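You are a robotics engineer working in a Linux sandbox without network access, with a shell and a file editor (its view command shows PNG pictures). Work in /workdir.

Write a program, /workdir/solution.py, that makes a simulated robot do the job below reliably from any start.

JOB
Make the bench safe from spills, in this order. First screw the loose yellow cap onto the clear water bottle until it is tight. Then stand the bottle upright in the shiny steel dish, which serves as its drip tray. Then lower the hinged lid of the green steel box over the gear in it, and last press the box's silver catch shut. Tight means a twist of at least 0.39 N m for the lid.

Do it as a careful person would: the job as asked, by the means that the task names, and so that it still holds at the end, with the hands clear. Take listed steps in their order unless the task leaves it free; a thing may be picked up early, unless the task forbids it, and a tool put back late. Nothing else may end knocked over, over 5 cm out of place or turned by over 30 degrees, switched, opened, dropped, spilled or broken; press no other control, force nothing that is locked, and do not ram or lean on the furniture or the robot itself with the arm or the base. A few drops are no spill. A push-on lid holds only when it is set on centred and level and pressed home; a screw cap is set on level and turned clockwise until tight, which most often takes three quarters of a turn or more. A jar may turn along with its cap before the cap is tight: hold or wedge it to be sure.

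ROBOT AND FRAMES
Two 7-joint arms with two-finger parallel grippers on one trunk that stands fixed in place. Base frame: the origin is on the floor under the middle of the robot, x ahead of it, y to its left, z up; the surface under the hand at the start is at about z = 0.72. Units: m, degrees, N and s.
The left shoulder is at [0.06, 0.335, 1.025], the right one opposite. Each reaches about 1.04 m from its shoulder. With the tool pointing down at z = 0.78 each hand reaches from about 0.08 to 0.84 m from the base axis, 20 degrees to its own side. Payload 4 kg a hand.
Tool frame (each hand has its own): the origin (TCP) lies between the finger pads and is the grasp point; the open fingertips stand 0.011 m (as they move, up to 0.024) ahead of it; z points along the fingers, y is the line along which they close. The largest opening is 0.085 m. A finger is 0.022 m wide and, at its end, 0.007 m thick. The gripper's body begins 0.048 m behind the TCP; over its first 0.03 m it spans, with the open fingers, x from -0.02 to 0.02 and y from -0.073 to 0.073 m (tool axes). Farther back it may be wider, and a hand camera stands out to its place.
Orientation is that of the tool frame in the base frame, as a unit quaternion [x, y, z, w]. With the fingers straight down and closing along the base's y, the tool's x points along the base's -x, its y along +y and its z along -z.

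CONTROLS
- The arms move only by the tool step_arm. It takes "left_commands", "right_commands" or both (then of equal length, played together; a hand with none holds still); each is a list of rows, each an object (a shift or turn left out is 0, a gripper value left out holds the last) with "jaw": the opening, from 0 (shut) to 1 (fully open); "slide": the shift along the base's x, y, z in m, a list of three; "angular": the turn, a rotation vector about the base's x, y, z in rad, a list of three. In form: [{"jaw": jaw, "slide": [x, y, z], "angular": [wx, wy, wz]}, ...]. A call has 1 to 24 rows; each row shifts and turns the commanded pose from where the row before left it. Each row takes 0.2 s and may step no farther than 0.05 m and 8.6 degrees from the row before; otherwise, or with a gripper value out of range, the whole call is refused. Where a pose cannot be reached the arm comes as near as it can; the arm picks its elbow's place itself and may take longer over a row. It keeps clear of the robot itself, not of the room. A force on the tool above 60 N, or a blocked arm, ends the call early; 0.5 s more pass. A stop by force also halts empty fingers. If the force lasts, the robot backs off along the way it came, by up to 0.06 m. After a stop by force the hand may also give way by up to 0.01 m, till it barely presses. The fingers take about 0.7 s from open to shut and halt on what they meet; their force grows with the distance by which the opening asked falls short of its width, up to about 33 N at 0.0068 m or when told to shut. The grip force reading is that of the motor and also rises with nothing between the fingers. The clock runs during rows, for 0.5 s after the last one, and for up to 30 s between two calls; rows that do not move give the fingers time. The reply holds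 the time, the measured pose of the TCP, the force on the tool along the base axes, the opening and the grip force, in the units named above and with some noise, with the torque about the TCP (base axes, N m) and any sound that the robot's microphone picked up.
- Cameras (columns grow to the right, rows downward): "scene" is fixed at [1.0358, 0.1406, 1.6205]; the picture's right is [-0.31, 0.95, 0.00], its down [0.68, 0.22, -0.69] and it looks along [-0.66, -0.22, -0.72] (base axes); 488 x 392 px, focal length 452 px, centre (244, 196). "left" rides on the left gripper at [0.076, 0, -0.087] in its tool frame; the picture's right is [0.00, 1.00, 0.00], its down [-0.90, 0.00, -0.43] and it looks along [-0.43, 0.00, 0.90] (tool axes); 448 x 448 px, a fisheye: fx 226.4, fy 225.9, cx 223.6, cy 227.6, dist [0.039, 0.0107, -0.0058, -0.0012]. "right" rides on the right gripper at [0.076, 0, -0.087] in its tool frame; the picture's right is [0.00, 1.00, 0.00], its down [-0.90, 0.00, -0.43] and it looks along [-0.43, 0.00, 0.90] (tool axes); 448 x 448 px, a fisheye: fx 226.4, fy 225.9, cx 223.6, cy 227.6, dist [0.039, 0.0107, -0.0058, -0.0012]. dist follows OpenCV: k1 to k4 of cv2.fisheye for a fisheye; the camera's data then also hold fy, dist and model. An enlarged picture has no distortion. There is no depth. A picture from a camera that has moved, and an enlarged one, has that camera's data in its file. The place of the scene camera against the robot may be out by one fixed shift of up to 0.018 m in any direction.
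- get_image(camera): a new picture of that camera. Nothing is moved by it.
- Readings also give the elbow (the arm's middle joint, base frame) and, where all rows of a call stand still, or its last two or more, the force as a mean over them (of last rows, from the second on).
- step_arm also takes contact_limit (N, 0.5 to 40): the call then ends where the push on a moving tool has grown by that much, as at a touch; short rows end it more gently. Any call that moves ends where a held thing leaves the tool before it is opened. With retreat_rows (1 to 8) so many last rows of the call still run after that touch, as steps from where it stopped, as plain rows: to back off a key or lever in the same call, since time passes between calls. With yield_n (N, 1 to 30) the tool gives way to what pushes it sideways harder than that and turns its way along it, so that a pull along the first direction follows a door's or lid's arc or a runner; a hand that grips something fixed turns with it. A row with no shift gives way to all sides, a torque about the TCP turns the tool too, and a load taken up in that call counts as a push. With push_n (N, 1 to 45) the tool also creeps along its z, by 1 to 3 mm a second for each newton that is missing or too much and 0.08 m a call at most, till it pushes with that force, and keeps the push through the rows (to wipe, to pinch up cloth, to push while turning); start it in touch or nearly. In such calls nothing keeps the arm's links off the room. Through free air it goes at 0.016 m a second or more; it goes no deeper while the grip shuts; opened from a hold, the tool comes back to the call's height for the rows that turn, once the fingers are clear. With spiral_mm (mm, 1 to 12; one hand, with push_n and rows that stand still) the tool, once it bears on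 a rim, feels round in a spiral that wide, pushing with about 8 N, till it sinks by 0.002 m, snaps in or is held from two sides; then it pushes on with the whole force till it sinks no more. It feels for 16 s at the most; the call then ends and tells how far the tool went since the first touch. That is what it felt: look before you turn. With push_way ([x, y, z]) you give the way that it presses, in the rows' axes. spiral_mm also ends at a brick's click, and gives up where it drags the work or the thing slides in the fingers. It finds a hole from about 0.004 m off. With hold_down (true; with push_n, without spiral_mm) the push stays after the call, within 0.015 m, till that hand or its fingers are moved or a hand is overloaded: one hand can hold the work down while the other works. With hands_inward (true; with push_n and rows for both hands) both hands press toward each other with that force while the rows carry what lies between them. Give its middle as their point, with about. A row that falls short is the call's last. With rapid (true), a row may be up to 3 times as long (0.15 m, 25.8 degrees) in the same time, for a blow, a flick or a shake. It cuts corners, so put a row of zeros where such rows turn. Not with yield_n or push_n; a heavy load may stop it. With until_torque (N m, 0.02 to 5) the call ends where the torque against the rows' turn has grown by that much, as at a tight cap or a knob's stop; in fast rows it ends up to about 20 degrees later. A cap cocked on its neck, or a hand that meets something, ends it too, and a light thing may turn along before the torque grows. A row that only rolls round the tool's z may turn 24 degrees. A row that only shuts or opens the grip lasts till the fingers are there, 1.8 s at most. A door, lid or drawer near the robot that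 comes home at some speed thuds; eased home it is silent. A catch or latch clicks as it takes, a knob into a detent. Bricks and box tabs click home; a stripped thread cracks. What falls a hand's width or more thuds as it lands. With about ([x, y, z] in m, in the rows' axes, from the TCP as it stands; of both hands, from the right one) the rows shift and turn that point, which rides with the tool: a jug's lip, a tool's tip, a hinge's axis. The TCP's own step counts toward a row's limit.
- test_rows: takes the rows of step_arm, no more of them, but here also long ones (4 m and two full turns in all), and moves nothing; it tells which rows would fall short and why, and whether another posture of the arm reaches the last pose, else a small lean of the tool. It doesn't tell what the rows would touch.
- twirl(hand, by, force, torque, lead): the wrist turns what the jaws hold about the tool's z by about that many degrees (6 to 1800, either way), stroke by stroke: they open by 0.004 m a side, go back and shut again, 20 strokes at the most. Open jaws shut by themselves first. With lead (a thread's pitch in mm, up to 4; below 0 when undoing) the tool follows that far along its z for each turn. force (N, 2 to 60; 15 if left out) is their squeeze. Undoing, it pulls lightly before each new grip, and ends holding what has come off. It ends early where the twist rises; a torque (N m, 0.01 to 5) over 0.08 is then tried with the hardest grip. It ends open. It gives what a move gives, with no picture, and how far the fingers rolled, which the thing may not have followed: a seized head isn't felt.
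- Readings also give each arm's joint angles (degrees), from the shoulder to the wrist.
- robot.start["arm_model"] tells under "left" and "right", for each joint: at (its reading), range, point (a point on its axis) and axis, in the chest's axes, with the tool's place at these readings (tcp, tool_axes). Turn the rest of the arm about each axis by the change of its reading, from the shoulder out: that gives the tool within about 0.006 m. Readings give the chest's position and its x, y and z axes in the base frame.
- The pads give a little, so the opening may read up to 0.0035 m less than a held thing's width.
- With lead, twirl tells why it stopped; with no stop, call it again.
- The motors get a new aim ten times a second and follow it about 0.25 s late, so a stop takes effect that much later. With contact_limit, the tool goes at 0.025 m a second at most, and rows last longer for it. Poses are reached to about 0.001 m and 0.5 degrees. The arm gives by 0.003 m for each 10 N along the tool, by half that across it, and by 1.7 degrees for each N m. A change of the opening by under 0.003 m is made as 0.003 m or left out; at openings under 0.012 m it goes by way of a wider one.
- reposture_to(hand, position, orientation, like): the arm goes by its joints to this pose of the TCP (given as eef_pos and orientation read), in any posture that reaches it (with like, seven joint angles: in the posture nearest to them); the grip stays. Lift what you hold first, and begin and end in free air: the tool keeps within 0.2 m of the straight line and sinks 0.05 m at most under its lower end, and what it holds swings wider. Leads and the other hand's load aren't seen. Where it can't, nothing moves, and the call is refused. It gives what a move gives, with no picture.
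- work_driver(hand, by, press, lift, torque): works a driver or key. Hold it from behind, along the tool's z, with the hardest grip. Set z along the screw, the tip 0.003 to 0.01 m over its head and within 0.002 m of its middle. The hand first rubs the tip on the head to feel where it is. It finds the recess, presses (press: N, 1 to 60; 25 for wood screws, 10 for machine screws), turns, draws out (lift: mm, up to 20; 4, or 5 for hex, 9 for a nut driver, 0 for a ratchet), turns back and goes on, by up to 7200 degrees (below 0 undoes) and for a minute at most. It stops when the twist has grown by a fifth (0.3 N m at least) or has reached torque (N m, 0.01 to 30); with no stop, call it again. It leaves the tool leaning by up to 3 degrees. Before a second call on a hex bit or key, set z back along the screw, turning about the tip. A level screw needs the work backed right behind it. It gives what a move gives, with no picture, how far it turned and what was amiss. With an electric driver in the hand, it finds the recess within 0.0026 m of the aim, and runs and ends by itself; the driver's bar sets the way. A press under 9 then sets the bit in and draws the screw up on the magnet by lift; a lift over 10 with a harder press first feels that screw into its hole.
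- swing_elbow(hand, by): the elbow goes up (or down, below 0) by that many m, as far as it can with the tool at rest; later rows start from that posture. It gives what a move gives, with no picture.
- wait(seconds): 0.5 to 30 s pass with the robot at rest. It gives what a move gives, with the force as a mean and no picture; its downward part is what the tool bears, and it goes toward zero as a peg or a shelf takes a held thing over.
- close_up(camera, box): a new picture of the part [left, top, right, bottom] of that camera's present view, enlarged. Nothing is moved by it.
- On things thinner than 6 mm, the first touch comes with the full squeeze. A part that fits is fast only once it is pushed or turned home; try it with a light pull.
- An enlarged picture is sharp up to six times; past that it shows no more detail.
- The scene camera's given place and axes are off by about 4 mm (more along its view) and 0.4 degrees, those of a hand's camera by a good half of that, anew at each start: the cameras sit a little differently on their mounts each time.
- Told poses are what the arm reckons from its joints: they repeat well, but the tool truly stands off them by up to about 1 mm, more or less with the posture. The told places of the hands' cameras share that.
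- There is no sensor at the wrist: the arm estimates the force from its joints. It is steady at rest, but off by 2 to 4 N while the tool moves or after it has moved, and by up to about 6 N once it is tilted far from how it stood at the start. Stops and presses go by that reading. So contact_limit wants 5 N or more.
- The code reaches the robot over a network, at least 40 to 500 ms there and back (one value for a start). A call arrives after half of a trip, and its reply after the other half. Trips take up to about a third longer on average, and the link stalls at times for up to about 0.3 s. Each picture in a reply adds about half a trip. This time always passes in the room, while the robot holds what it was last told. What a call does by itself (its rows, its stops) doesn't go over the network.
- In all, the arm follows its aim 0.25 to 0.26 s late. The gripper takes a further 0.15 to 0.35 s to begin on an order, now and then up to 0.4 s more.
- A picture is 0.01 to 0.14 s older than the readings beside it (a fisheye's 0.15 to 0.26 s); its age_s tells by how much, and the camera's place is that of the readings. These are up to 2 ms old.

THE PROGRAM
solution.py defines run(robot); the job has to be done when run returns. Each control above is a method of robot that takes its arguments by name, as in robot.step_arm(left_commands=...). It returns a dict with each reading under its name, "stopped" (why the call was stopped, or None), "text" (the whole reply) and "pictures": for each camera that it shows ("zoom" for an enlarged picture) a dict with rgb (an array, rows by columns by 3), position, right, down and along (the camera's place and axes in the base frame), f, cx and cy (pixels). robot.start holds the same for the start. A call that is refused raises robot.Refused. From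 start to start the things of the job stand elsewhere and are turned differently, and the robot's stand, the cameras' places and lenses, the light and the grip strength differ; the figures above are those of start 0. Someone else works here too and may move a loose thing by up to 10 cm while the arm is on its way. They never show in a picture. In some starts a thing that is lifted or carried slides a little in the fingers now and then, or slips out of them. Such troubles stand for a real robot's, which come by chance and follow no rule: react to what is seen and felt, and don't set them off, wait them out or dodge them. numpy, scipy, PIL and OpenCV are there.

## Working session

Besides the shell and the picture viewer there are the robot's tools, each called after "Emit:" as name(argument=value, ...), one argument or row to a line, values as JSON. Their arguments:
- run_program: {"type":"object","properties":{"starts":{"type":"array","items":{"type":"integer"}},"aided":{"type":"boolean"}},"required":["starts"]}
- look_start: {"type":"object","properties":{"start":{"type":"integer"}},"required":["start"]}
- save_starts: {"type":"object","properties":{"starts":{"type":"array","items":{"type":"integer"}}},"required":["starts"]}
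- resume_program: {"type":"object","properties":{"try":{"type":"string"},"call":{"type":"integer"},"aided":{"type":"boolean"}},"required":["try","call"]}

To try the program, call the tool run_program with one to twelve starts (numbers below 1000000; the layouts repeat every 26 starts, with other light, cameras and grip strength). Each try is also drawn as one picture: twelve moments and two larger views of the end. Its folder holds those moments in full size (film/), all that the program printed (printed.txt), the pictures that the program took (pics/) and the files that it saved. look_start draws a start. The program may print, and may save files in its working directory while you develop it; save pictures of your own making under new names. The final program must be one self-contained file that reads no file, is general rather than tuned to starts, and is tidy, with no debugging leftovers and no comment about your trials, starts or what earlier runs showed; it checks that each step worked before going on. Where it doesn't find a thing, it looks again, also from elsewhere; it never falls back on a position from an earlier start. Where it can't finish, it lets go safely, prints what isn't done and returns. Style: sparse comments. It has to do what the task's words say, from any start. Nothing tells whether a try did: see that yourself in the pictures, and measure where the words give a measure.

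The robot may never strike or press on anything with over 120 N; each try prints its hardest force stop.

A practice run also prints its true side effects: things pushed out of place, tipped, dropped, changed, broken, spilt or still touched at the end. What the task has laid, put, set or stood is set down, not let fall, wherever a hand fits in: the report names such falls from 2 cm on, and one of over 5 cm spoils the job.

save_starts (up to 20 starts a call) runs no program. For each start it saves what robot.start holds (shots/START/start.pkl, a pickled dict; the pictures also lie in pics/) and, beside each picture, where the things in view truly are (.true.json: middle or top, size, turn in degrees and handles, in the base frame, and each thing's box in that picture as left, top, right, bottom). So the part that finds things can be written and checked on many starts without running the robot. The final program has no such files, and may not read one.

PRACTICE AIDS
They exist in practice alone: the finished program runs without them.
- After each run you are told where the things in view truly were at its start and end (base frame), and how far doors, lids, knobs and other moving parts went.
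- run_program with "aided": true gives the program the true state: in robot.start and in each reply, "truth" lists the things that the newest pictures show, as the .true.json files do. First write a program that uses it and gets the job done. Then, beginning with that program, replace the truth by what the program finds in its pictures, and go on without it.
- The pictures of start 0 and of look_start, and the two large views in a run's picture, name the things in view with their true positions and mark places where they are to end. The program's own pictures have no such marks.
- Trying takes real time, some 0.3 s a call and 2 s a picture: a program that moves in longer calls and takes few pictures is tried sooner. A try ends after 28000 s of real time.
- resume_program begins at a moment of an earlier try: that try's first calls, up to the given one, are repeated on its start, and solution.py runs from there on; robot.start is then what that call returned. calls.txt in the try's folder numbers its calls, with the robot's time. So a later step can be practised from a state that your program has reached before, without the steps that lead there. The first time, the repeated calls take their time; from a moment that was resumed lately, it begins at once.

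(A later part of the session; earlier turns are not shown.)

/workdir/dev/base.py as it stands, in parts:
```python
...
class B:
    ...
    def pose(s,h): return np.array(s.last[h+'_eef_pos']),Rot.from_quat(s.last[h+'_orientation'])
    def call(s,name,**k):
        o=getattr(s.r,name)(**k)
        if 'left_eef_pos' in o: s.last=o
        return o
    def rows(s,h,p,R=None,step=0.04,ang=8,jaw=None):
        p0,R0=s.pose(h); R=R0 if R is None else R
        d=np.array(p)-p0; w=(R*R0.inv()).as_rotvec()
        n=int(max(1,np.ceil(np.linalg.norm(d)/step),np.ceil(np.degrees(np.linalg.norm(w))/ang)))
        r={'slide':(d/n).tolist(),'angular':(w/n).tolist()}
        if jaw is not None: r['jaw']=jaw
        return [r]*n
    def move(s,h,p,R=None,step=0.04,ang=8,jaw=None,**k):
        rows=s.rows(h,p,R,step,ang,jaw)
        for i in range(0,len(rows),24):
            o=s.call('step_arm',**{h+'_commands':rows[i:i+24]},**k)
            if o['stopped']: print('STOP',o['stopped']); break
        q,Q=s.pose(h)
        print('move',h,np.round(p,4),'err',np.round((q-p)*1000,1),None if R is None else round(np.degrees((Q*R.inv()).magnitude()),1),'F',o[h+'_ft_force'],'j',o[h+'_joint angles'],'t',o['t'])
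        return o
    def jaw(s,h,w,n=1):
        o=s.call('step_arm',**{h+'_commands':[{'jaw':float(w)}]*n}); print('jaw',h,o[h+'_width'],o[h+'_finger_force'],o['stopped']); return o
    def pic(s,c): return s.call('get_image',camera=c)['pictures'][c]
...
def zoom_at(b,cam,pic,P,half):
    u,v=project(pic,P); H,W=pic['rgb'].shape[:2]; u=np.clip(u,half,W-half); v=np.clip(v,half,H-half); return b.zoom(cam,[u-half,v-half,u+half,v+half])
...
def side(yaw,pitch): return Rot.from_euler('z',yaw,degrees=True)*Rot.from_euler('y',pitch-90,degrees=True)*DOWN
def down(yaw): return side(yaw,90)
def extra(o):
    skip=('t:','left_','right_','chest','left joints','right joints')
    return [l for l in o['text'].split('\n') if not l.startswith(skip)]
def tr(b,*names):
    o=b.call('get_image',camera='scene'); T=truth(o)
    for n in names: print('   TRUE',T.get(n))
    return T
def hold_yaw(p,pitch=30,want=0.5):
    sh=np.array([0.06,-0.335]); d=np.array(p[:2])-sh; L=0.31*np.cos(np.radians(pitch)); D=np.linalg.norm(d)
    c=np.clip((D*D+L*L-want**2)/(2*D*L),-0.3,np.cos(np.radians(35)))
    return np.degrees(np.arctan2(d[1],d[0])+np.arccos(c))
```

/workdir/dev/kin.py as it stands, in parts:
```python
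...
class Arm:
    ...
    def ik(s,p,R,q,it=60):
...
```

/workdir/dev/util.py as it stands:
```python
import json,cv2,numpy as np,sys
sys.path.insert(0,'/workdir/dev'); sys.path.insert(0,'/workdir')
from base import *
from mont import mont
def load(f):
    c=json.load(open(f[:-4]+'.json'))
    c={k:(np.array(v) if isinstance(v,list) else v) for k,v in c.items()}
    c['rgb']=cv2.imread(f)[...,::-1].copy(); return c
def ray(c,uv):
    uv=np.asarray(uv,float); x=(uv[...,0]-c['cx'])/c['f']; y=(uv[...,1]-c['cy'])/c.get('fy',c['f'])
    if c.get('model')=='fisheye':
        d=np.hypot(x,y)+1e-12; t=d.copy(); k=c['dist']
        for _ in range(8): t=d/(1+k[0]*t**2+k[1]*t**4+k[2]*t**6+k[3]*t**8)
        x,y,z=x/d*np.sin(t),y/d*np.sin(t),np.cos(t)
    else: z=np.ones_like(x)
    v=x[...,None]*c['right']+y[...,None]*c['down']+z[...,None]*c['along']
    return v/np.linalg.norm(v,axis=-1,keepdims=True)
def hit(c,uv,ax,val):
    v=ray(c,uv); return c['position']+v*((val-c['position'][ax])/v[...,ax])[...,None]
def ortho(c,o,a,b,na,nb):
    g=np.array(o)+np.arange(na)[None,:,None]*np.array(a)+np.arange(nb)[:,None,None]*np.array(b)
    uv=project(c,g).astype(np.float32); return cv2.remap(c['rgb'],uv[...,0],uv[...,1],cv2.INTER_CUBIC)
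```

Emit:
resume_program(
  try="007_start0",
  call=32,
  aided=true,
)

```text
start 0: the program ran to its end; ended at 109 s after 42 calls; force stops 0; side effects: water bottle is still touched; water bottle/cap is still touched; picture: runs/010_start0/film.png
truly, at the start (base frame, m): water bottle middle [0.72, -0.247, 0.826], turned 32.0 degrees; steel parts dish middle [0.468, -0.406, 0.741], turned -169.0 degrees; battery box lid middle [0.596, 0.201, 0.87], turned to 105.0 degrees (shut 0.0, open 105.0); battery box catch middle [0.403, 0.196, 0.799], turned to 90.0 degrees (shut 0.0, open 90.0); green steel battery box middle [0.484, 0.2, 0.757], turned -90.0 degrees; power bank middle [0.492, 0.14, 0.731], turned -90.0 degrees; black dual charger middle [0.488, 0.25, 0.739], turned -90.0 degrees; lid middle [0.47, -0.05, 0.726], turned -90.0 degrees; green flight battery middle [0.651, 0.112, 0.733], turned -2.0 degrees; blue flight battery middle [0.651, 0.178, 0.733], turned 3.0 degrees; orange flight battery middle [0.651, 0.048, 0.733], turned 1.0 degrees
truly, at the end (base frame, m): water bottle middle [0.469, -0.06, 0.827], turned 93.0 degrees; steel parts dish middle [0.468, -0.406, 0.741], turned -169.0 degrees; battery box lid middle [0.596, 0.201, 0.87], turned to 105.0 degrees (shut 0.0, open 105.0); battery box catch middle [0.403, 0.196, 0.799], turned to 90.0 degrees (shut 0.0, open 90.0); lid middle [0.468, -0.06, 0.953], turned -78.0 degrees; purple flight battery middle [0.651, -0.018, 0.733], turned -4.0 degrees; power bank middle [0.492, 0.14, 0.731], turned -90.0 degrees; orange flight battery middle [0.651, 0.048, 0.733], turned 1.0 degrees; green flight battery middle [0.651, 0.112, 0.733], turned -2.0 degrees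; green steel battery box middle [0.484, 0.2, 0.757], turned -90.0 degrees; dual charger current roller middle [0.502, 0.212, 0.754], turned to -0.0 degrees (shut 0.0, open 360.0); purple battery lead middle [0.731, -0.017, 0.728]; orange battery lead middle [0.731, 0.056, 0.728]; blue flight battery middle [0.651, 0.178, 0.733], turned 3.0 degrees; black dual charger middle [0.488, 0.25, 0.739], turned -90.0 degrees; green battery lead middle [0.724, 0.116, 0.728]
truly, parts that move: battery box lid turns from 0 (shut) to 105 (open) degrees: 105 at the start, 105 to 105 on the way, 105 at the end; battery box catch turns from 0 (shut) to 90 (open) degrees: 90 at the start, 90 to 90 on the way, 90 at the end; dual charger current roller turns from 0 (shut) to 360 (open) degrees: -0 at the start, -0 to -0 on the way, -0 at the end
'name': 'lid', 'centre': [0.468, -0.057, 0.94], 'size': [0.032, 0.032, 0.013], 'yaw': -78.0, 'tilt': 0, 'foot_top_z': [0.933, 0.946]}
move left [ 0.469  -0.0565  0.967 ] err [-0.3  0.4 -0.1] 0.2 F [0.6, -0.8, -2.1] j [26.9, 42.1, -33.9, 66.1, 22.6, 78.0, 121.6] t 90.5
move left [ 0.466  -0.0595  0.967 ] err [ 0.6  0.2 -0.4] 0.6 F [0.9, -0.1, -1.5] j [26.8, 42.1, -34.2, 66.2, 22.2, 77.6, 121.6] t 91.5
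move left [ 0.466  -0.0595  0.967 ] err [ 0.2 -0.3  0.5] 0.2 F [0.6, 0.9, -1.3] j [27.5, 42.1, -33.9, 65.9, 22.7, 78.1, 121.2] t 92.5
   TRUE {'name': 'lid', 'centre': [0.466, -0.06, 0.954], 'size': [0.032, 0.032, 0.013], 'yaw': -78.0, 'tilt': 0, 'foot_top_z': [0.948, 0.961]}
STOP stopped in row 11 (left hand): the force on the tool changed by as much as was asked; the commanded pose now lies on the row's line, as far along as the tool got
move left [ 0.466  -0.0595  0.945 ] err [-0.3 -0.6  7.6] 0.2 F [-0.1, 0.1, 0.5] j [27.4, 42.8, -33.7, 67.6, 23.0, 76.0, 120.7] t 95.9
(-0.003, 0) ==> [-0.1, 0.0, 0.0] [0.4657, -0.0602, 0.9526] []
   TRUE {'name': 'water bottle', 'centre': [0.469, -0.06, 0.827], 'size': [0.064, 0.064, 0.213], 'yaw': 93.0, 'tilt': 0, 'foot_top_z': [0.72, 0.933]}
   TRUE {'name': 'lid', 'centre': [0.466, -0.061, 0.94], 'size': [0.032, 0.032, 0.013], 'yaw': -78.0, 'tilt': 0, 'foot_top_z': [0.933, 0.946]}
move left [ 0.466  -0.0595  0.967 ] err [0.6 0.8 0. ] 0.4 F [-0.9, -0.9, -0.6] j [27.1, 42.3, -34.1, 65.8, 22.4, 78.3, 121.5] t 99.3
move left [ 0.469  -0.0595  0.967 ] err [ 0.1 -0.3 -0.1] 0.1 F [-1.5, 0.0, -0.9] j [27.4, 42.5, -33.9, 65.4, 22.8, 78.3, 121.5] t 100.3
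move left [ 0.469  -0.0595  0.967 ] err [ 0.  -0.1 -0.3] 0.2 F [-1.4, 0.1, -0.5] j [27.4, 42.4, -33.9, 65.4, 22.8, 78.3, 121.4] t 101.3
   TRUE {'name': 'lid', 'centre': [0.469, -0.06, 0.954], 'size': [0.032, 0.032, 0.013], 'yaw': -78.0, 'tilt': 0, 'foot_top_z': [0.947, 0.96]}
move left [ 0.469  -0.0595  0.945 ] err [0.2 0.2 0.9] 0.2 F [0.2, 0.5, 1.1] j [27.2, 43.3, -33.6, 67.9, 23.3, 75.1, 120.7] t 104.6
(0, 0) ==> [0.7, 0.6, 1.7] [0.4692, -0.0594, 0.9459] []
   TRUE {'name': 'water bottle', 'centre': [0.469, -0.06, 0.827], 'size': [0.064, 0.064, 0.213], 'yaw': 93.0, 'tilt': 0, 'foot_top_z': [0.72, 0.933]}
   TRUE {'name': 'lid', 'centre': [0.469, -0.06, 0.933], 'size': [0.032, 0.032, 0.013], 'yaw': -78.0, 'tilt': 0, 'foot_top_z': [0.926, 0.94]}
move left [ 0.469  -0.0595  0.967 ] err [-0.3 -0.2 -1. ] 0.3 F [-0.2, -0.4, -1.6] j [27.2, 42.6, -34.1, 65.4, 22.5, 78.3, 121.5] t 108.4
```

```bash
cd /workdir; cut -c1-170 runs/010_start0/printed.txt | grep -v '^STOP'
```

```text
move left [ 0.4705 -0.0595  0.967 ] err [-0.1 -0.5 -0.7] 0.4 F [0.5, 0.6, 0.3] j [27.7, 42.8, -33.5, 64.7, 22.6, 78.9, 121.8] t 56.7
move left [ 0.4705 -0.0595  0.967 ] err [ 0.8  0.1 -0.1] 0.1 F [0.5, 0.5, -0.7] j [27.3, 42.6, -33.6, 65.1, 22.5, 78.3, 121.9] t 57.8
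   TRUE {'name': 'lid', 'centre': [0.471, -0.06, 0.95], 'size': [0.032, 0.032, 0.013], 'yaw': -79.0, 'tilt': 0, 'foot_top_z': [0.943, 0.957]}
move left [ 0.4705 -0.0595  0.945 ] err [-0.6 -0.1  5.7] 0.1 F [0.4, 0.7, 1.3] j [27.2, 43.2, -33.5, 67.1, 22.8, 75.9, 121.3] t 61.3
(0.0015, 0) ==> [1.0, -0.3, 0.0] [0.47, -0.0596, 0.9508] []
   TRUE {'name': 'water bottle', 'centre': [0.469, -0.06, 0.827], 'size': [0.064, 0.064, 0.213], 'yaw': 92.0, 'tilt': 0, 'foot_top_z': [0.72, 0.933]}
   TRUE {'name': 'lid', 'centre': [0.47, -0.06, 0.933], 'size': [0.032, 0.032, 0.013], 'yaw': -79.0, 'tilt': 0, 'foot_top_z': [0.926, 0.94]}
move left [ 0.4705 -0.0595  0.967 ] err [ 0.3 -0.1 -0.5] 0.2 F [1.1, 0.0, -1.8] j [27.4, 42.6, -33.6, 65.2, 22.6, 78.3, 121.7] t 64.9
move left [ 0.472  -0.0595  0.967 ] err [0.1 0.3 0.2] 0.4 F [0.9, -0.5, -0.6] j [27.1, 42.9, -33.8, 64.5, 22.3, 78.9, 122.2] t 65.9
move left [ 0.472  -0.0595  0.967 ] err [0.1 0.2 0.2] 0.2 F [0.9, -0.2, -0.4] j [27.4, 42.6, -33.6, 64.9, 22.7, 78.5, 121.8] t 66.9
   TRUE {'name': 'lid', 'centre': [0.472, -0.06, 0.949], 'size': [0.032, 0.032, 0.013], 'yaw': -79.0, 'tilt': 0, 'foot_top_z': [0.943, 0.956]}
move left [ 0.472  -0.0595  0.945 ] err [ 0.2 -0.4 12.4] 0.2 F [1.0, 0.9, 0.2] j [27.4, 43.2, -33.5, 65.8, 22.9, 77.2, 121.5] t 69.8
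(0.003, 0) ==> [0.8, 0.4, -0.4] [0.4721, -0.06, 0.9575] []
   TRUE {'name': 'water bottle', 'centre': [0.469, -0.06, 0.827], 'size': [0.064, 0.064, 0.213], 'yaw': 92.0, 'tilt': 0, 'foot_top_z': [0.72, 0.933]}
   TRUE {'name': 'lid', 'centre': [0.472, -0.06, 0.94], 'size': [0.032, 0.032, 0.013], 'yaw': -79.0, 'tilt': 0, 'foot_top_z': [0.933, 0.946]}
move left [ 0.472  -0.0595  0.967 ] err [-0.3  0.7 -0.2] 0.2 F [-0.2, 0.3, -3.0] j [27.3, 42.6, -33.7, 65.0, 22.7, 78.5, 121.8] t 72.9
move left [ 0.474  -0.0595  0.967 ] err [0.3 0.4 0.1] 0.4 F [-0.6, -0.1, -1.8] j [27.1, 43.1, -33.8, 64.0, 22.4, 79.1, 122.4] t 73.9
move left [ 0.474  -0.0595  0.967 ] err [-0.4 -0.3  0.2] 0.2 F [-0.6, 0.0, -0.7] j [27.5, 42.9, -33.6, 64.4, 22.7, 78.8, 122.0] t 74.9
   TRUE {'name': 'lid', 'centre': [0.474, -0.06, 0.954], 'size': [0.032, 0.032, 0.013], 'yaw': -78.0, 'tilt': 0, 'foot_top_z': [0.948, 0.961]}
move left [ 0.474  -0.0595  0.945 ] err [-0.2 -0.5  7.5] 0.2 F [-0.1, 0.2, 0.9] j [27.3, 43.6, -33.4, 66.0, 23.1, 76.7, 121.5] t 78.4
(0.005, 0) ==> [-0.4, -0.1, 0.3] [0.4738, -0.0601, 0.9525] []
   TRUE {'name': 'water bottle', 'centre': [0.469, -0.06, 0.827], 'size': [0.064, 0.064, 0.213], 'yaw': 92.0, 'tilt': 0, 'foot_top_z': [0.72, 0.933]}
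   TRUE {'name': 'lid', 'centre': [0.474, -0.061, 0.94], 'size': [0.032, 0.032, 0.013], 'yaw': -78.0, 'tilt': 0, 'foot_top_z': [0.933, 0.946]}
move left [ 0.474  -0.0595  0.967 ] err [-0.1  0.2  0.2] 0.2 F [-0.1, 0.2, -1.8] j [27.3, 42.8, -33.7, 64.5, 22.7, 78.7, 122.0] t 81.8
move left [ 0.469  -0.0565  0.967 ] err [ 0.5  0.3 -0.5] 0.4 F [-0.2, -0.2, -0.5] j [26.8, 42.4, -34.0, 65.7, 22.3, 78.3, 122.0] t 82.8
move left [ 0.469  -0.0565  0.967 ] err [-0.6 -0.   0.3] 0.2 F [0.2, -0.1, -1.0] j [27.1, 42.1, -33.9, 66.0, 22.6, 78.1, 121.6] t 83.8
   TRUE {'name': 'lid', 'centre': [0.468, -0.057, 0.955], 'size': [0.032, 0.032, 0.013], 'yaw': -78.0, 'tilt': 0, 'foot_top_z': [0.948, 0.961]}
move left [ 0.469  -0.0565  0.945 ] err [-0.4 -1.1  7.5] 0.2 F [-0.9, -0.5, 0.7] j [27.0, 42.9, -33.7, 67.5, 23.0, 76.0, 121.1] t 87.2
(0, 0.003) ==> [0.2, -1.9, 0.0] [0.4682, -0.0569, 0.9527] []
   TRUE {'name': 'water bottle', 'centre': [0.469, -0.06, 0.827], 'size': [0.064, 0.064, 0.213], 'yaw': 92.0, 'tilt': 0, 'foot_top_z': [0.72, 0.933]}
   TRUE {'name': 'lid', 'centre': [0.468, -0.057, 0.94], 'size': [0.032, 0.032, 0.013], 'yaw': -78.0, 'tilt': 0, 'foot_top_z': [0.933, 0.946]}
move left [ 0.469  -0.0565  0.967 ] err [-0.3  0.4 -0.1] 0.2 F [0.6, -0.8, -2.1] j [26.9, 42.1, -33.9, 66.1, 22.6, 78.0, 121.6] t 90.5
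move left [ 0.466  -0.0595  0.967 ] err [ 0.6  0.2 -0.4] 0.6 F [0.9, -0.1, -1.5] j [26.8, 42.1, -34.2, 66.2, 22.2, 77.6, 121.6] t 91.5
move left [ 0.466  -0.0595  0.967 ] err [ 0.2 -0.3  0.5] 0.2 F [0.6, 0.9, -1.3] j [27.5, 42.1, -33.9, 65.9, 22.7, 78.1, 121.2] t 92.5
   TRUE {'name': 'lid', 'centre': [0.466, -0.06, 0.954], 'size': [0.032, 0.032, 0.013], 'yaw': -78.0, 'tilt': 0, 'foot_top_z': [0.948, 0.961]}
move left [ 0.466  -0.0595  0.945 ] err [-0.3 -0.6  7.6] 0.2 F [-0.1, 0.1, 0.5] j [27.4, 42.8, -33.7, 67.6, 23.0, 76.0, 120.7] t 95.9
(-0.003, 0) ==> [-0.1, 0.0, 0.0] [0.4657, -0.0602, 0.9526] []
   TRUE {'name': 'water bottle', 'centre': [0.469, -0.06, 0.827], 'size': [0.064, 0.064, 0.213], 'yaw': 93.0, 'tilt': 0, 'foot_top_z': [0.72, 0.933]}
   TRUE {'name': 'lid', 'centre': [0.466, -0.061, 0.94], 'size': [0.032, 0.032, 0.013], 'yaw': -78.0, 'tilt': 0, 'foot_top_z': [0.933, 0.946]}
move left [ 0.466  -0.0595  0.967 ] err [0.6 0.8 0. ] 0.4 F [-0.9, -0.9, -0.6] j [27.1, 42.3, -34.1, 65.8, 22.4, 78.3, 121.5] t 99.3
move left [ 0.469  -0.0595  0.967 ] err [ 0.1 -0.3 -0.1] 0.1 F [-1.5, 0.0, -0.9] j [27.4, 42.5, -33.9, 65.4, 22.8, 78.3, 121.5] t 100.3
move left [ 0.469  -0.0595  0.967 ] err [ 0.  -0.1 -0.3] 0.2 F [-1.4, 0.1, -0.5] j [27.4, 42.4, -33.9, 65.4, 22.8, 78.3, 121.4] t 101.3
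   TRUE {'name': 'lid', 'centre': [0.469, -0.06, 0.954], 'size': [0.032, 0.032, 0.013], 'yaw': -78.0, 'tilt': 0, 'foot_top_z': [0.947, 0.96]}
move left [ 0.469  -0.0595  0.945 ] err [0.2 0.2 0.9] 0.2 F [0.2, 0.5, 1.1] j [27.2, 43.3, -33.6, 67.9, 23.3, 75.1, 120.7] t 104.6
(0, 0) ==> [0.7, 0.6, 1.7] [0.4692, -0.0594, 0.9459] []
   TRUE {'name': 'water bottle', 'centre': [0.469, -0.06, 0.827], 'size': [0.064, 0.064, 0.213], 'yaw': 93.0, 'tilt': 0, 'foot_top_z': [0.72, 0.933]}
   TRUE {'name': 'lid', 'centre': [0.469, -0.06, 0.933], 'size': [0.032, 0.032, 0.013], 'yaw': -78.0, 'tilt': 0, 'foot_top_z': [0.926, 0.94]}
move left [ 0.469  -0.0595  0.967 ] err [-0.3 -0.2 -1. ] 0.3 F [-0.2, -0.4, -1.6] j [27.2, 42.6, -34.1, 65.4, 22.5, 78.3, 121.5] t 108.4
```

```bash
cd /workdir; cat > dev/e6.py <<'E'
def run(robot):
    b=B(robot)
    c=np.array([0.469,-0.0595])
    for d in [(0.003,0),(0,0),(-0.003,0.003),(0,-0.003)]:
        p=c+d
        b.move('left',[*p,0.967],down(0))
        tr(b,'lid')
        o=b.move('left',[*p,0.94],down(0),step=0.002,contact_limit=6)
        pp=b.pic('left'); zoom_at(b,'left',pp,[0.469,-0.06,0.93],42)
        o=b.call('step_arm',left_commands=[{}]*3,push_n=8,spiral_mm=5); print(d,'==>',o['t'],o['left_ft_force'],o['left_eef_pos'],extra(o),[k for k in o if k not in robot.start])
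        tr(b,'water bottle','lid')
        pp=b.pic('left'); zoom_at(b,'left',pp,[0.469,-0.06,0.93],42)
        q=b.pose('left')[0]
        o=b.move('left',[*q[:2],0.967],down(0),step=0.004)
E
cat dev/base.py dev/e6.py > solution.py
```

```text
(no output)
```

Emit:
resume_program(
  try="007_start0",
  call=32,
  aided=true,
)

```text
start 0: the program ran to its end; ended at 130 s after 40 calls; force stops 0; side effects: water bottle is still touched; water bottle/cap is still touched; picture: runs/011_start0/film.png
truly, at the start (base frame, m): water bottle middle [0.72, -0.247, 0.826], turned 32.0 degrees; steel parts dish middle [0.468, -0.406, 0.741], turned -169.0 degrees; battery box lid middle [0.596, 0.201, 0.87], turned to 105.0 degrees (shut 0.0, open 105.0); battery box catch middle [0.403, 0.196, 0.799], turned to 90.0 degrees (shut 0.0, open 90.0); green steel battery box middle [0.484, 0.2, 0.757], turned -90.0 degrees; power bank middle [0.492, 0.14, 0.731], turned -90.0 degrees; black dual charger middle [0.488, 0.25, 0.739], turned -90.0 degrees; lid middle [0.47, -0.05, 0.726], turned -90.0 degrees; green flight battery middle [0.651, 0.112, 0.733], turned -2.0 degrees; blue flight battery middle [0.651, 0.178, 0.733], turned 3.0 degrees; orange flight battery middle [0.651, 0.048, 0.733], turned 1.0 degrees
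truly, at the end (base frame, m): water bottle middle [0.471, -0.062, 0.827], turned 94.0 degrees; steel parts dish middle [0.468, -0.406, 0.741], turned -169.0 degrees; battery box lid middle [0.596, 0.201, 0.87], turned to 105.0 degrees (shut 0.0, open 105.0); battery box catch middle [0.403, 0.196, 0.799], turned to 90.0 degrees (shut 0.0, open 90.0); lid middle [0.472, -0.062, 0.949], turned -79.0 degrees; purple flight battery middle [0.651, -0.018, 0.733], turned -4.0 degrees; orange flight battery middle [0.651, 0.048, 0.733], turned 1.0 degrees; power bank middle [0.492, 0.14, 0.731], turned -90.0 degrees; green flight battery middle [0.651, 0.112, 0.733], turned -2.0 degrees; green steel battery box middle [0.484, 0.2, 0.757], turned -90.0 degrees; purple battery lead middle [0.731, -0.017, 0.728]; dual charger current roller middle [0.502, 0.212, 0.754], turned to -0.0 degrees (shut 0.0, open 360.0); orange battery lead middle [0.731, 0.056, 0.728]; blue flight battery middle [0.651, 0.178, 0.733], turned 3.0 degrees; black dual charger middle [0.488, 0.25, 0.739], turned -90.0 degrees; green battery lead middle [0.724, 0.116, 0.728]
truly, parts that move: battery box lid turns from 0 (shut) to 105 (open) degrees: 105 at the start, 105 to 105 on the way, 105 at the end; battery box catch turns from 0 (shut) to 90 (open) degrees: 90 at the start, 90 to 90 on the way, 90 at the end; dual charger current roller turns from 0 (shut) to 360 (open) degrees: -0 at the start, -0 to -0 on the way, -0 at the end; dual charger right socket slides from 0 (shut) to 0 (open) mm: -0 at the start, -0 to -0 on the way, -0 at the end
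d pose now lies on the row's line, as far along as the tool got
move left [ 0.466  -0.0565  0.94  ] err [ 0.2 -0.2 17.1] 0.0 F [-0.6, -0.7, 2.6] j [26.8, 42.4, -34.1, 67.5, 22.9, 76.6, 121.0] t 99.4
(-0.003, 0.003) ==> 108.3 [1.8, 1.0, 0.8] [0.469, -0.0607, 0.9509] ['the left tool went since the first touch: [0.0024, -0.003, -0.0064]', 'stopped in row 3 (left hand): it sank and bears again, or is held from two sides; the commanded pose is now the measured one'] ['left_mean force', 'right_mean force', "left joints allow a turn about the tool's z of", 'the left tool went since the first touch', 'stopped in row 3 (left hand)']
   TRUE {'name': 'water bottle', 'centre': [0.469, -0.061, 0.827], 'size': [0.064, 0.064, 0.213], 'yaw': 94.0, 'tilt': 0, 'foot_top_z': [0.72, 0.933]}
   TRUE {'name': 'lid', 'centre': [0.469, -0.061, 0.933], 'size': [0.032, 0.032, 0.013], 'yaw': -79.0, 'tilt': 0, 'foot_top_z': [0.927, 0.94]}
move left [ 0.469  -0.0607  0.967 ] err [ 0.3  0.3 -0.1] 0.3 F [-0.4, 0.4, -0.9] j [27.2, 42.7, -34.3, 65.0, 22.7, 78.6, 121.5] t 111.2
move left [ 0.469  -0.0625  0.967 ] err [-0.6  0.2 -0.3] 0.4 F [0.1, 0.6, -1.4] j [27.7, 42.6, -34.1, 65.2, 23.1, 78.4, 121.0] t 112.2
   TRUE {'name': 'lid', 'centre': [0.468, -0.063, 0.949], 'size': [0.032, 0.032, 0.013], 'yaw': -79.0, 'tilt': 0, 'foot_top_z': [0.942, 0.956]}
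STOP stopped in row 8 (left hand): the force on the tool changed by as much as was asked; the commanded pose now lies on the row's line, as far along as the tool got
move left [ 0.469  -0.0625  0.94  ] err [-0.1  0.  17.1] 0.2 F [1.7, 0.5, 0.8] j [27.6, 43.2, -34.0, 66.0, 23.2, 77.2, 120.8] t 115.0
(0, -0.003) ==> 126.7 [-1.0, 0.2, 0.0] [0.4721, -0.061, 0.9509] ['the left tool went since the first touch: [0.0029, 0.0021, -0.0063]', 'stopped in row 3 (left hand): it sank and bears again, or is held from two sides; the commanded pose is now the measured one'] ['left_mean force', 'right_mean force', "left joints allow a turn about the tool's z of", 'the left tool went since the first touch', 'stopped in row 3 (left hand)']
   TRUE {'name': 'water bottle', 'centre': [0.471, -0.062, 0.827], 'size': [0.064, 0.064, 0.213], 'yaw': 94.0, 'tilt': 1, 'foot_top_z': [0.72, 0.934]}
   TRUE {'name': 'lid', 'centre': [0.472, -0.062, 0.933], 'size': [0.032, 0.032, 0.013], 'yaw': -79.0, 'tilt': 1, 'foot_top_z': [0.927, 0.94]}
move left [ 0.4721 -0.061   0.967 ] err [ 0.5 -0.2  0. ] 0.5 F [0.2, 0.0, -2.5] j [27.1, 43.2, -34.5, 64.1, 22.8, 79.1, 121.9] t 129.8
```

```bash
cd /workdir; cut -c1-420 runs/011_start0/printed.txt | grep -v '^STOP' | head -14
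```

```text
move left [ 0.472  -0.0595  0.967 ] err [ 0.4 -0.4 -1.3] 0.4 F [0.2, 0.4, 0.0] j [27.6, 43.0, -33.5, 64.4, 22.6, 79.0, 121.9] t 56.7
   TRUE {'name': 'lid', 'centre': [0.472, -0.06, 0.949], 'size': [0.032, 0.032, 0.013], 'yaw': -79.0, 'tilt': 0, 'foot_top_z': [0.943, 0.956]}
move left [ 0.472  -0.0595  0.94  ] err [ 0.5 -0.8 16.9] 0.4 F [-0.1, 0.0, 1.1] j [27.6, 43.4, -33.4, 65.3, 22.8, 77.7, 121.7] t 59.4
(0.003, 0) ==> 67.0 [-0.7, -0.7, 0.8] [0.4697, -0.059, 0.9506] ['the left tool went since the first touch: [-0.0028, 0.0014, -0.0063]', 'stopped in row 3 (left hand): it sank and bears again, or is held from two sides; the commanded pose is now the measured one'] ['left_mean force', 'right_mean force', "left joints allow a turn about the tool's z of", 'the left tool went since the first touch', 'stopped in row 3 (lef
   TRUE {'name': 'water bottle', 'centre': [0.469, -0.06, 0.827], 'size': [0.064, 0.064, 0.213], 'yaw': 93.0, 'tilt': 0, 'foot_top_z': [0.72, 0.933]}
   TRUE {'name': 'lid', 'centre': [0.469, -0.059, 0.933], 'size': [0.032, 0.032, 0.013], 'yaw': -80.0, 'tilt': 0, 'foot_top_z': [0.927, 0.94]}
move left [ 0.4697 -0.059   0.967 ] err [ 0.1 -0.4  1. ] 0.2 F [-0.1, 1.0, -1.3] j [27.4, 42.5, -33.7, 65.1, 22.6, 78.6, 121.7] t 70.1
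move left [ 0.469  -0.0595  0.967 ] err [-0.4 -0.2 -1.1] 0.3 F [0.2, 1.0, -0.9] j [27.5, 42.5, -33.7, 65.4, 22.6, 78.4, 121.6] t 71.1
   TRUE {'name': 'lid', 'centre': [0.469, -0.06, 0.949], 'size': [0.032, 0.032, 0.013], 'yaw': -79.0, 'tilt': 0, 'foot_top_z': [0.942, 0.955]}
move left [ 0.469  -0.0595  0.94  ] err [ 0.2  0.2 11. ] 0.3 F [-0.9, 0.2, 0.3] j [27.0, 43.0, -33.7, 67.6, 22.9, 75.6, 121.2] t 74.5
(0, 0) ==> 92.7 [-6.8, 1.3, 7.9] [0.4742, -0.0602, 0.9507] ['the left tool went since the first touch: [0.0051, -0.0009, 0.0002]'] ['left_mean force', 'right_mean force', "left joints allow a turn about the tool's z of", 'the left tool went since the first touch']
   TRUE {'name': 'water bottle', 'centre': [0.472, -0.061, 0.827], 'size': [0.064, 0.064, 0.213], 'yaw': 93.0, 'tilt': 1, 'foot_top_z': [0.72, 0.934]}
   TRUE {'name': 'lid', 'centre': [0.474, -0.061, 0.933], 'size': [0.032, 0.032, 0.013], 'yaw': -80.0, 'tilt': 1, 'foot_top_z': [0.927, 0.94]}
move left [ 0.4742 -0.0602  0.967 ] err [ 4.3  1.3 -4.8] 0.8 F [0.5, -0.3, 0.0] j [27.2, 43.2, -33.6, 64.8, 23.4, 77.9, 121.5] t 95.6
```

```bash
cd /workdir; cat > dev/lidgeo.py <<'E'
from kin import *
def lid_pose(piv,th,p,al,r,yoff,lift):
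    t=np.radians(th); e=np.array([-np.cos(t),0,np.sin(t)]); n=np.array([np.sin(t),0,np.cos(t)])
    p=np.radians(p); al=np.radians(al)
    z=np.array([np.cos(p)*np.sin(al),-np.cos(p)*np.cos(al),-np.sin(p)])
    y=n-z*(n@z); y/=np.linalg.norm(y); x=np.cross(y,z)
    return piv+r*e+[0,yoff,0]+lift*n,np.c_[x,y,z]
if __name__=='__main__':
    A=Arm('left')
    for piv in [(0.522,0.2),(0.522,0.3),(0.622,0.2),(0.622,0.3)]:
        q=np.radians([0.8, 37.4, -11.3, 69.3, 6.9, 73.9, 78.3])
        for th,p in [(105,80),(90,70),(75,60),(60,50),(45,42),(30,37),(15,35),(0,35)]:
            x,R=lid_pose(np.array([*piv,0.79]),th,p,10,0.175,0.075,0.01)
            q,e,P=A.ik(x,R,q); print(piv,th,np.round(np.degrees(q)),round(e,3),np.round(P[3],2),np.round(P[5],2),np.round(R[:,0],2))
E
cd dev; python3 lidgeo.py
```

```text
(0.522, 0.2) 105 [ -27.   84. -125.   81.   85.  116.  175.] 0.181 [0.42 0.54 1.07] [0.57 0.33 1.26] [-0.05  0.98 -0.17]
(0.522, 0.2) 90 [ -30.   92. -139.   92.   83.  117.  175.] 0.165 [0.41 0.56 1.02] [0.51 0.38 1.26] [ 0.    0.94 -0.34]
(0.522, 0.2) 75 [ -32.  101. -151.  103.   80.  117.  175.] 0.178 [0.4  0.56 0.95] [0.46 0.43 1.23] [ 0.13  0.87 -0.48]
(0.522, 0.2) 60 [ -31.  110. -163.  112.   76.  117.  175.] 0.225 [0.39 0.55 0.88] [0.42 0.47 1.18] [ 0.33  0.75 -0.57]
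(0.522, 0.2) 45 [ -29.  120. -175.  120.   72.  117.  175.] 0.308 [0.37 0.52 0.82] [0.38 0.51 1.13] [ 0.56  0.61 -0.56]
(0.522, 0.2) 30 [ -27.  126. -175.  126.   69.  117.  175.] 0.385 [0.36 0.5  0.78] [0.36 0.49 1.09] [ 0.76  0.47 -0.44]
(0.522, 0.2) 15 [ -26.  126. -175.  132.   68.  117.  175.] 0.464 [0.36 0.5  0.78] [0.33 0.47 1.09] [ 0.91  0.33 -0.24]
(0.522, 0.2) 0 [ -28.  126. -175.  136.   71.  117.  175.] 0.574 [0.35 0.51 0.78] [0.31 0.47 1.09] [0.98 0.17 0.  ]
(0.522, 0.3) 105 [ -37.   85. -127.   78.   85.  117.  175.] 0.252 [0.38 0.59 1.07] [0.57 0.43 1.26] [-0.05  0.98 -0.17]
(0.522, 0.3) 90 [ -40.   92. -140.   86.   82.  117.  175.] 0.258 [0.37 0.61 1.01] [0.52 0.48 1.26] [ 0.    0.94 -0.34]
(0.522, 0.3) 75 [ -41.  101. -153.   94.   77.  117.  175.] 0.287 [0.36 0.62 0.95] [0.47 0.54 1.23] [ 0.13  0.87 -0.48]
(0.522, 0.3) 60 [ -40.  110. -167.  100.   71.  117.  175.] 0.351 [0.35 0.6  0.88] [0.43 0.58 1.19] [ 0.33  0.75 -0.57]
(0.522, 0.3) 45 [ -37.  118. -175.  103.   66.  117.  175.] 0.437 [0.35 0.57 0.83] [0.42 0.6  1.13] [ 0.56  0.61 -0.56]
(0.522, 0.3) 30 [ -35.  123. -175.  105.   63.  117.  175.] 0.532 [0.34 0.55 0.79] [0.43 0.58 1.09] [ 0.76  0.47 -0.44]
(0.522, 0.3) 15 [ -33.  126. -175.  109.   62.  117.  175.] 0.631 [0.33 0.53 0.78] [0.42 0.56 1.08] [ 0.91  0.33 -0.24]
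(0.522, 0.3) 0 [ -31.  126. -175.  112.   62.  117.  175.] 0.748 [0.34 0.52 0.78] [0.42 0.54 1.08] [0.98 0.17 0.  ]
(0.622, 0.2) 105 [ -21.   78. -114.   54.   87.  109.  175.] 0.284 [0.44 0.49 1.12] [0.67 0.33 1.26] [-0.05  0.98 -0.17]
(0.622, 0.2) 90 [ -28.   85. -127.   70.   86.  110.  175.] 0.25 [0.42 0.54 1.06] [0.61 0.38 1.26] [ 0.    0.94 -0.34]
(0.622, 0.2) 75 [ -32.   95. -139.   84.   86.  112.  175.] 0.247 [0.41 0.57 0.99] [0.56 0.43 1.23] [ 0.13  0.87 -0.48]
(0.622, 0.2) 60 [ -34.  106. -149.   96.   85.  113.  175.] 0.281 [0.38 0.57 0.91] [0.51 0.47 1.18] [ 0.33  0.75 -0.57]
(0.622, 0.2) 45 [ -36.  116. -156.  105.   84.  113.  175.] 0.346 [0.36 0.57 0.84] [0.47 0.5  1.13] [ 0.56  0.61 -0.56]
(0.622, 0.2) 30 [ -38.  126. -159.  112.   83.  113.  175.] 0.436 [0.32 0.56 0.78] [0.43 0.52 1.07] [ 0.76  0.47 -0.44]
(0.622, 0.2) 15 [ -45.  126. -155.  117.   84.  108.  175.] 0.572 [0.29 0.59 0.78] [0.39 0.53 1.07] [ 0.91  0.33 -0.24]
(0.622, 0.2) 0 [ -55.  126. -148.  120.   85.  100.  175.] 0.731 [0.24 0.62 0.78] [0.36 0.55 1.06] [0.98 0.17 0.  ]
(0.622, 0.3) 105 [ -29.   78. -114.   52.   87.  110.  175.] 0.339 [0.41 0.54 1.12] [0.67 0.43 1.26] [-0.05  0.98 -0.17]
(0.622, 0.3) 90 [ -36.   86. -129.   65.   87.  114.  175.] 0.31 [0.39 0.59 1.06] [0.61 0.48 1.26] [ 0.    0.94 -0.34]
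(0.622, 0.3) 75 [ -40.   95. -142.   77.   86.  117.  175.] 0.311 [0.37 0.61 0.99] [0.56 0.53 1.23] [ 0.13  0.87 -0.48]
(0.622, 0.3) 60 [ -41.  106. -154.   87.   84.  117.  175.] 0.364 [0.35 0.61 0.91] [0.51 0.57 1.18] [ 0.33  0.75 -0.57]
(0.622, 0.3) 45 [ -41.  116. -164.   93.   81.  117.  175.] 0.447 [0.33 0.59 0.84] [0.47 0.61 1.12] [ 0.56  0.61 -0.56]
(0.622, 0.3) 30 [ -42.  124. -169.   97.   80.  117.  175.] 0.548 [0.31 0.57 0.79] [0.45 0.63 1.06] [ 0.76  0.47 -0.44]
(0.622, 0.3) 15 [ -44.  126. -172.  101.   80.  117.  175.] 0.666 [0.29 0.58 0.78] [0.41 0.64 1.06] [ 0.91  0.33 -0.24]
(0.622, 0.3) 0 [ -45.  126. -173.  103.   82.  117.  175.] 0.806 [0.29 0.58 0.78] [0.4  0.65 1.07] [0.98 0.17 0.  ]
```

```bash
cd /workdir/dev; sed -i 's/y=n-z\*(n@z);/y=-(n-z*(n@z));/' lidgeo.py; python3 lidgeo.py
```

```text
(0.522, 0.2) 105 [-12.  33. -21.  81.   2.  65.  82.] 0.0 [0.28 0.38 1.38] [0.57 0.33 1.26] [ 0.05 -0.98  0.17]
(0.522, 0.2) 90 [-30.  30. -37.  92.  -2.  59.  89.] 0.0 [0.24 0.44 1.39] [0.51 0.38 1.26] [-0.   -0.94  0.34]
(0.522, 0.2) 75 [-53.  36. -61. 103.   1.  52.  95.] 0.0 [0.2  0.53 1.37] [0.46 0.43 1.23] [-0.13 -0.87  0.48]
(0.522, 0.2) 60 [-69.  52. -81. 113.  16.  46.  95.] 0.0 [0.17 0.64 1.29] [0.41 0.47 1.18] [-0.33 -0.75  0.57]
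(0.522, 0.2) 45 [-77.  68. -89. 121.  31.  45. 100.] 0.0 [0.14 0.71 1.19] [0.37 0.5  1.13] [-0.56 -0.61  0.56]
(0.522, 0.2) 30 [-81.  81. -89. 127.  42.  45. 111.] 0.0 [0.11 0.74 1.1 ] [0.33 0.52 1.07] [-0.76 -0.47  0.44]
(0.522, 0.2) 15 [-84.  90. -87. 130.  52.  45. 125.] 0.0 [0.09 0.75 1.03] [0.31 0.52 1.02] [-0.91 -0.33  0.24]
(0.522, 0.2) 0 [-86.  98. -83. 130.  61.  47. 141.] 0.0 [0.08 0.75 0.97] [0.3  0.52 0.98] [-0.98 -0.17  0.  ]
(0.522, 0.3) 105 [-25.  35. -24.  79.   4.  68.  91.] 0.0 [0.27 0.44 1.37] [0.57 0.43 1.26] [ 0.05 -0.98  0.17]
(0.522, 0.3) 90 [-45.  35. -43.  88.   3.  65.  95.] 0.0 [0.22 0.5  1.37] [0.51 0.48 1.26] [-0.   -0.94  0.34]
(0.522, 0.3) 75 [-65.  43. -67.  96.  10.  62.  98.] 0.0 [0.17 0.59 1.33] [0.46 0.53 1.23] [-0.13 -0.87  0.48]
(0.522, 0.3) 60 [-78.  59. -83. 104.  21.  61. 101.] 0.0 [0.12 0.68 1.25] [0.41 0.57 1.18] [-0.33 -0.75  0.57]
(0.522, 0.3) 45 [-85.  74. -91. 110.  30.  62. 111.] 0.0 [0.08 0.73 1.15] [0.37 0.6  1.13] [-0.56 -0.61  0.56]
(0.522, 0.3) 30 [-90.  85. -92. 114.  37.  63. 124.] 0.0 [0.05 0.75 1.06] [0.33 0.62 1.07] [-0.76 -0.47  0.44]
(0.522, 0.3) 15 [-93.  95. -92. 117.  45.  66. 139.] 0.0 [0.02 0.75 0.99] [0.31 0.62 1.02] [-0.91 -0.33  0.24]
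(0.522, 0.3) 0 [-95. 103. -91. 117.  53.  69. 155.] 0.0 [0.01 0.74 0.93] [0.3  0.62 0.98] [-0.98 -0.17  0.  ]
(0.622, 0.2) 105 [ -7.  47. -17.  55.   3.  77.  82.] 0.0 [0.36 0.37 1.32] [0.67 0.33 1.26] [ 0.05 -0.98  0.17]
(0.622, 0.2) 90 [-21.  42. -31.  70.   1.  68.  87.] 0.0 [0.32 0.44 1.34] [0.61 0.38 1.26] [-0.   -0.94  0.34]
(0.622, 0.2) 75 [-39.  44. -51.  83.   4.  60.  93.] 0.0 [0.28 0.52 1.33] [0.56 0.43 1.23] [-0.13 -0.87  0.48]
(0.622, 0.2) 60 [-56.  55. -73.  95.  16.  53.  97.] 0.0 [0.24 0.62 1.27] [0.51 0.47 1.18] [-0.33 -0.75  0.57]
(0.622, 0.2) 45 [-65.  70. -85. 104.  30.  50. 103.] 0.0 [0.22 0.69 1.17] [0.47 0.5  1.13] [-0.56 -0.61  0.56]
(0.622, 0.2) 30 [-69.  82. -88. 110.  40.  49. 114.] 0.0 [0.19 0.72 1.09] [0.43 0.52 1.07] [-0.76 -0.47  0.44]
(0.622, 0.2) 15 [-72.  91. -88. 114.  50.  49. 128.] 0.0 [0.18 0.73 1.02] [0.41 0.52 1.02] [-0.91 -0.33  0.24]
(0.622, 0.2) 0 [-73.  99. -87. 115.  58.  51. 143.] 0.0 [0.17 0.73 0.97] [0.4  0.52 0.98] [-0.98 -0.17  0.  ]
(0.622, 0.3) 105 [-17.  48. -19.  52.   4.  80.  90.] 0.0 [0.36 0.43 1.31] [0.67 0.43 1.26] [ 0.05 -0.98  0.17]
(0.622, 0.3) 90 [-32.  45. -35.  65.   4.  74.  94.] 0.0 [0.31 0.49 1.32] [0.61 0.48 1.26] [-0.   -0.94  0.34]
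(0.622, 0.3) 75 [-49.  49. -56.  77.  10.  68.  98.] 0.0 [0.26 0.57 1.31] [0.56 0.53 1.23] [-0.13 -0.87  0.48]
(0.622, 0.3) 60 [-64.  61. -76.  87.  20.  65. 104.] 0.0 [0.21 0.66 1.24] [0.51 0.57 1.18] [-0.33 -0.75  0.57]
(0.622, 0.3) 45 [-72.  74. -86.  94.  29.  64. 113.] 0.0 [0.17 0.72 1.15] [0.47 0.6  1.13] [-0.56 -0.61  0.56]
(0.622, 0.3) 30 [-77.  85. -91. 100.  37.  65. 125.] 0.0 [0.14 0.74 1.07] [0.43 0.62 1.07] [-0.76 -0.47  0.44]
(0.622, 0.3) 15 [-80.  95. -93. 103.  45.  66. 139.] 0.0 [0.12 0.75 1.  ] [0.41 0.62 1.02] [-0.91 -0.33  0.24]
(0.622, 0.3) 0 [-81. 103. -94. 104.  53.  69. 155.] 0.0 [0.11 0.74 0.94] [0.4  0.62 0.98] [-0.98 -0.17  0.  ]
```

```bash
cd /workdir; cat >> dev/base.py <<'E'
def path(b,h,poses,jaw=None,step=0.04,ang=8,**k):
    p0,R0=b.pose(h); rows=[]
    for p,R in poses:
        d=np.array(p)-p0; w=(R*R0.inv()).as_rotvec()
        n=int(max(1,np.ceil(np.linalg.norm(d)/step),np.ceil(np.degrees(np.linalg.norm(w))/ang)))
        r={'slide':(d/n).tolist(),'angular':(w/n).tolist()}
        if jaw is not None: r['jaw']=jaw
        rows+=[r]*n; p0,R0=np.array(p),R
    for i in range(0,len(rows),24):
        o=b.call('step_arm',**{h+'_commands':rows[i:i+24]},**k)
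        if extra(o): print('  EXTRA',extra(o))
        if o['stopped']: break
    q,Q=b.pose(h)
    print('path',h,np.round(p0,4),'err',np.round((q-p0)*1000,1),round(np.degrees((Q*R0.inv()).magnitude()),1),'F',o[h+'_ft_force'],'j',o[h+'_joint angles'],'t',o['t'])
    return o
E
cat > dev/e7.py <<'E'
def lid_pose(piv,th,w=0.022,s=0.014):
    p=np.radians(np.interp(th,[0,15,45,105],[35,35,42,80])); al=np.radians(10)
    t=np.radians(th); e=np.array([-np.cos(t),0,np.sin(t)]); n=np.array([np.sin(t),0,np.cos(t)])
    z=np.array([np.cos(p)*np.sin(al),-np.cos(p)*np.cos(al),-np.sin(p)])
    y=-(n-z*(n@z)); y/=np.linalg.norm(y); x=np.cross(y,z)
    C=piv+0.175*e+[0,0.084,0]
    cx=np.interp(th,[0,10,60,105],[-0.0045,-0.0045,0,0.0])
    return C-cx*x-w/2*y-(0.0225-s)*z,Rot.from_matrix(np.c_[x,y,z])
def run(robot):
    b=B(robot)
    p,R=b.pose('left'); b.move('left',p+[0,0,0.07],jaw=0.7); b.move('left',[0.45,0.25,1.08],down(90))
    p,R=b.pose('right'); b.move('right',p+[0,0,0.065],step=0.015)
    d=np.array([0.468,-0.406,p[2]]); R=side(hold_yaw(d),30)
    b.move('right',d+[0,0,0.065],R,step=0.025,ang=4)
    b.pic('right')
    b.move('right',d+[0,0,0.025],R,step=0.01)
    o=b.move('right',d+[0,0,-0.005],R,step=0.002,contact_limit=6)
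    o=b.call('wait',seconds=0.6); print(o['right_ft_force'],o['right_eef_pos'])
    tr(b,'water bottle','steel parts dish'); b.pic('right')
    o=b.jaw('right',1); print(extra(o))
    tr(b,'water bottle')
    z=R.apply([0,0,1]); h=np.array([z[0],z[1],0]); h/=np.linalg.norm(h)
    b.move('right',b.pose('right')[0]-0.09*h+[0,0,0.03],R,step=0.02)
    b.pic('right')
    b.move('right',b.pose('right')[0]+[0,0,0.15],R)
    piv=np.array([0.572,0.2,0.79])
    p,R=lid_pose(piv,105); p=p-[0.0,0,0]; z=R.apply([0,0,1]); y=R.apply([0,1,0])
    b.move('left',p-0.05*z+0.01*y,R,jaw=0.5)
    b.pic('left')
    b.move('left',p+0.01*y,R,step=0.01)
    b.jaw('left',0.022/0.085)
    b.pic('left')
    for ths,st in [(np.arange(105,59,-3),0.01),(np.arange(57,20,-3),0.01),(np.arange(18,5,-1.5),0.005),(np.arange(5,-1.1,-1),0.003)]:
        path(b,'left',[lid_pose(piv,t) for t in ths],step=st)
        T=tr(b); print(ths[-1],T['battery box lid']['now']); b.pic('left')
    o=b.jaw('left',0.5); print(extra(o))
    p,R=b.pose('left'); b.move('left',p+[-0.03,0,0],step=0.01); b.move('left',p+[-0.03,0,0.08])
    b.move('left',[0.403,0.2,0.88],down(90),jaw=0)
    p=b.pic('left'); zoom_at(b,'left',p,[0.403,0.2,0.8],40)
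    b.move('left',[0.435,0.2,0.83],down(90))
    o=b.move('left',[0.435,0.2,0.805],down(90),step=0.002,contact_limit=6)
    o=b.call('wait',seconds=0.6); print(o['left_ft_force'],o['left_eef_pos'])
    b.move('left',[0.435,0.2,0.85],down(90))
E
cat dev/base.py dev/e7.py > solution.py
```

```text
(no output)
```

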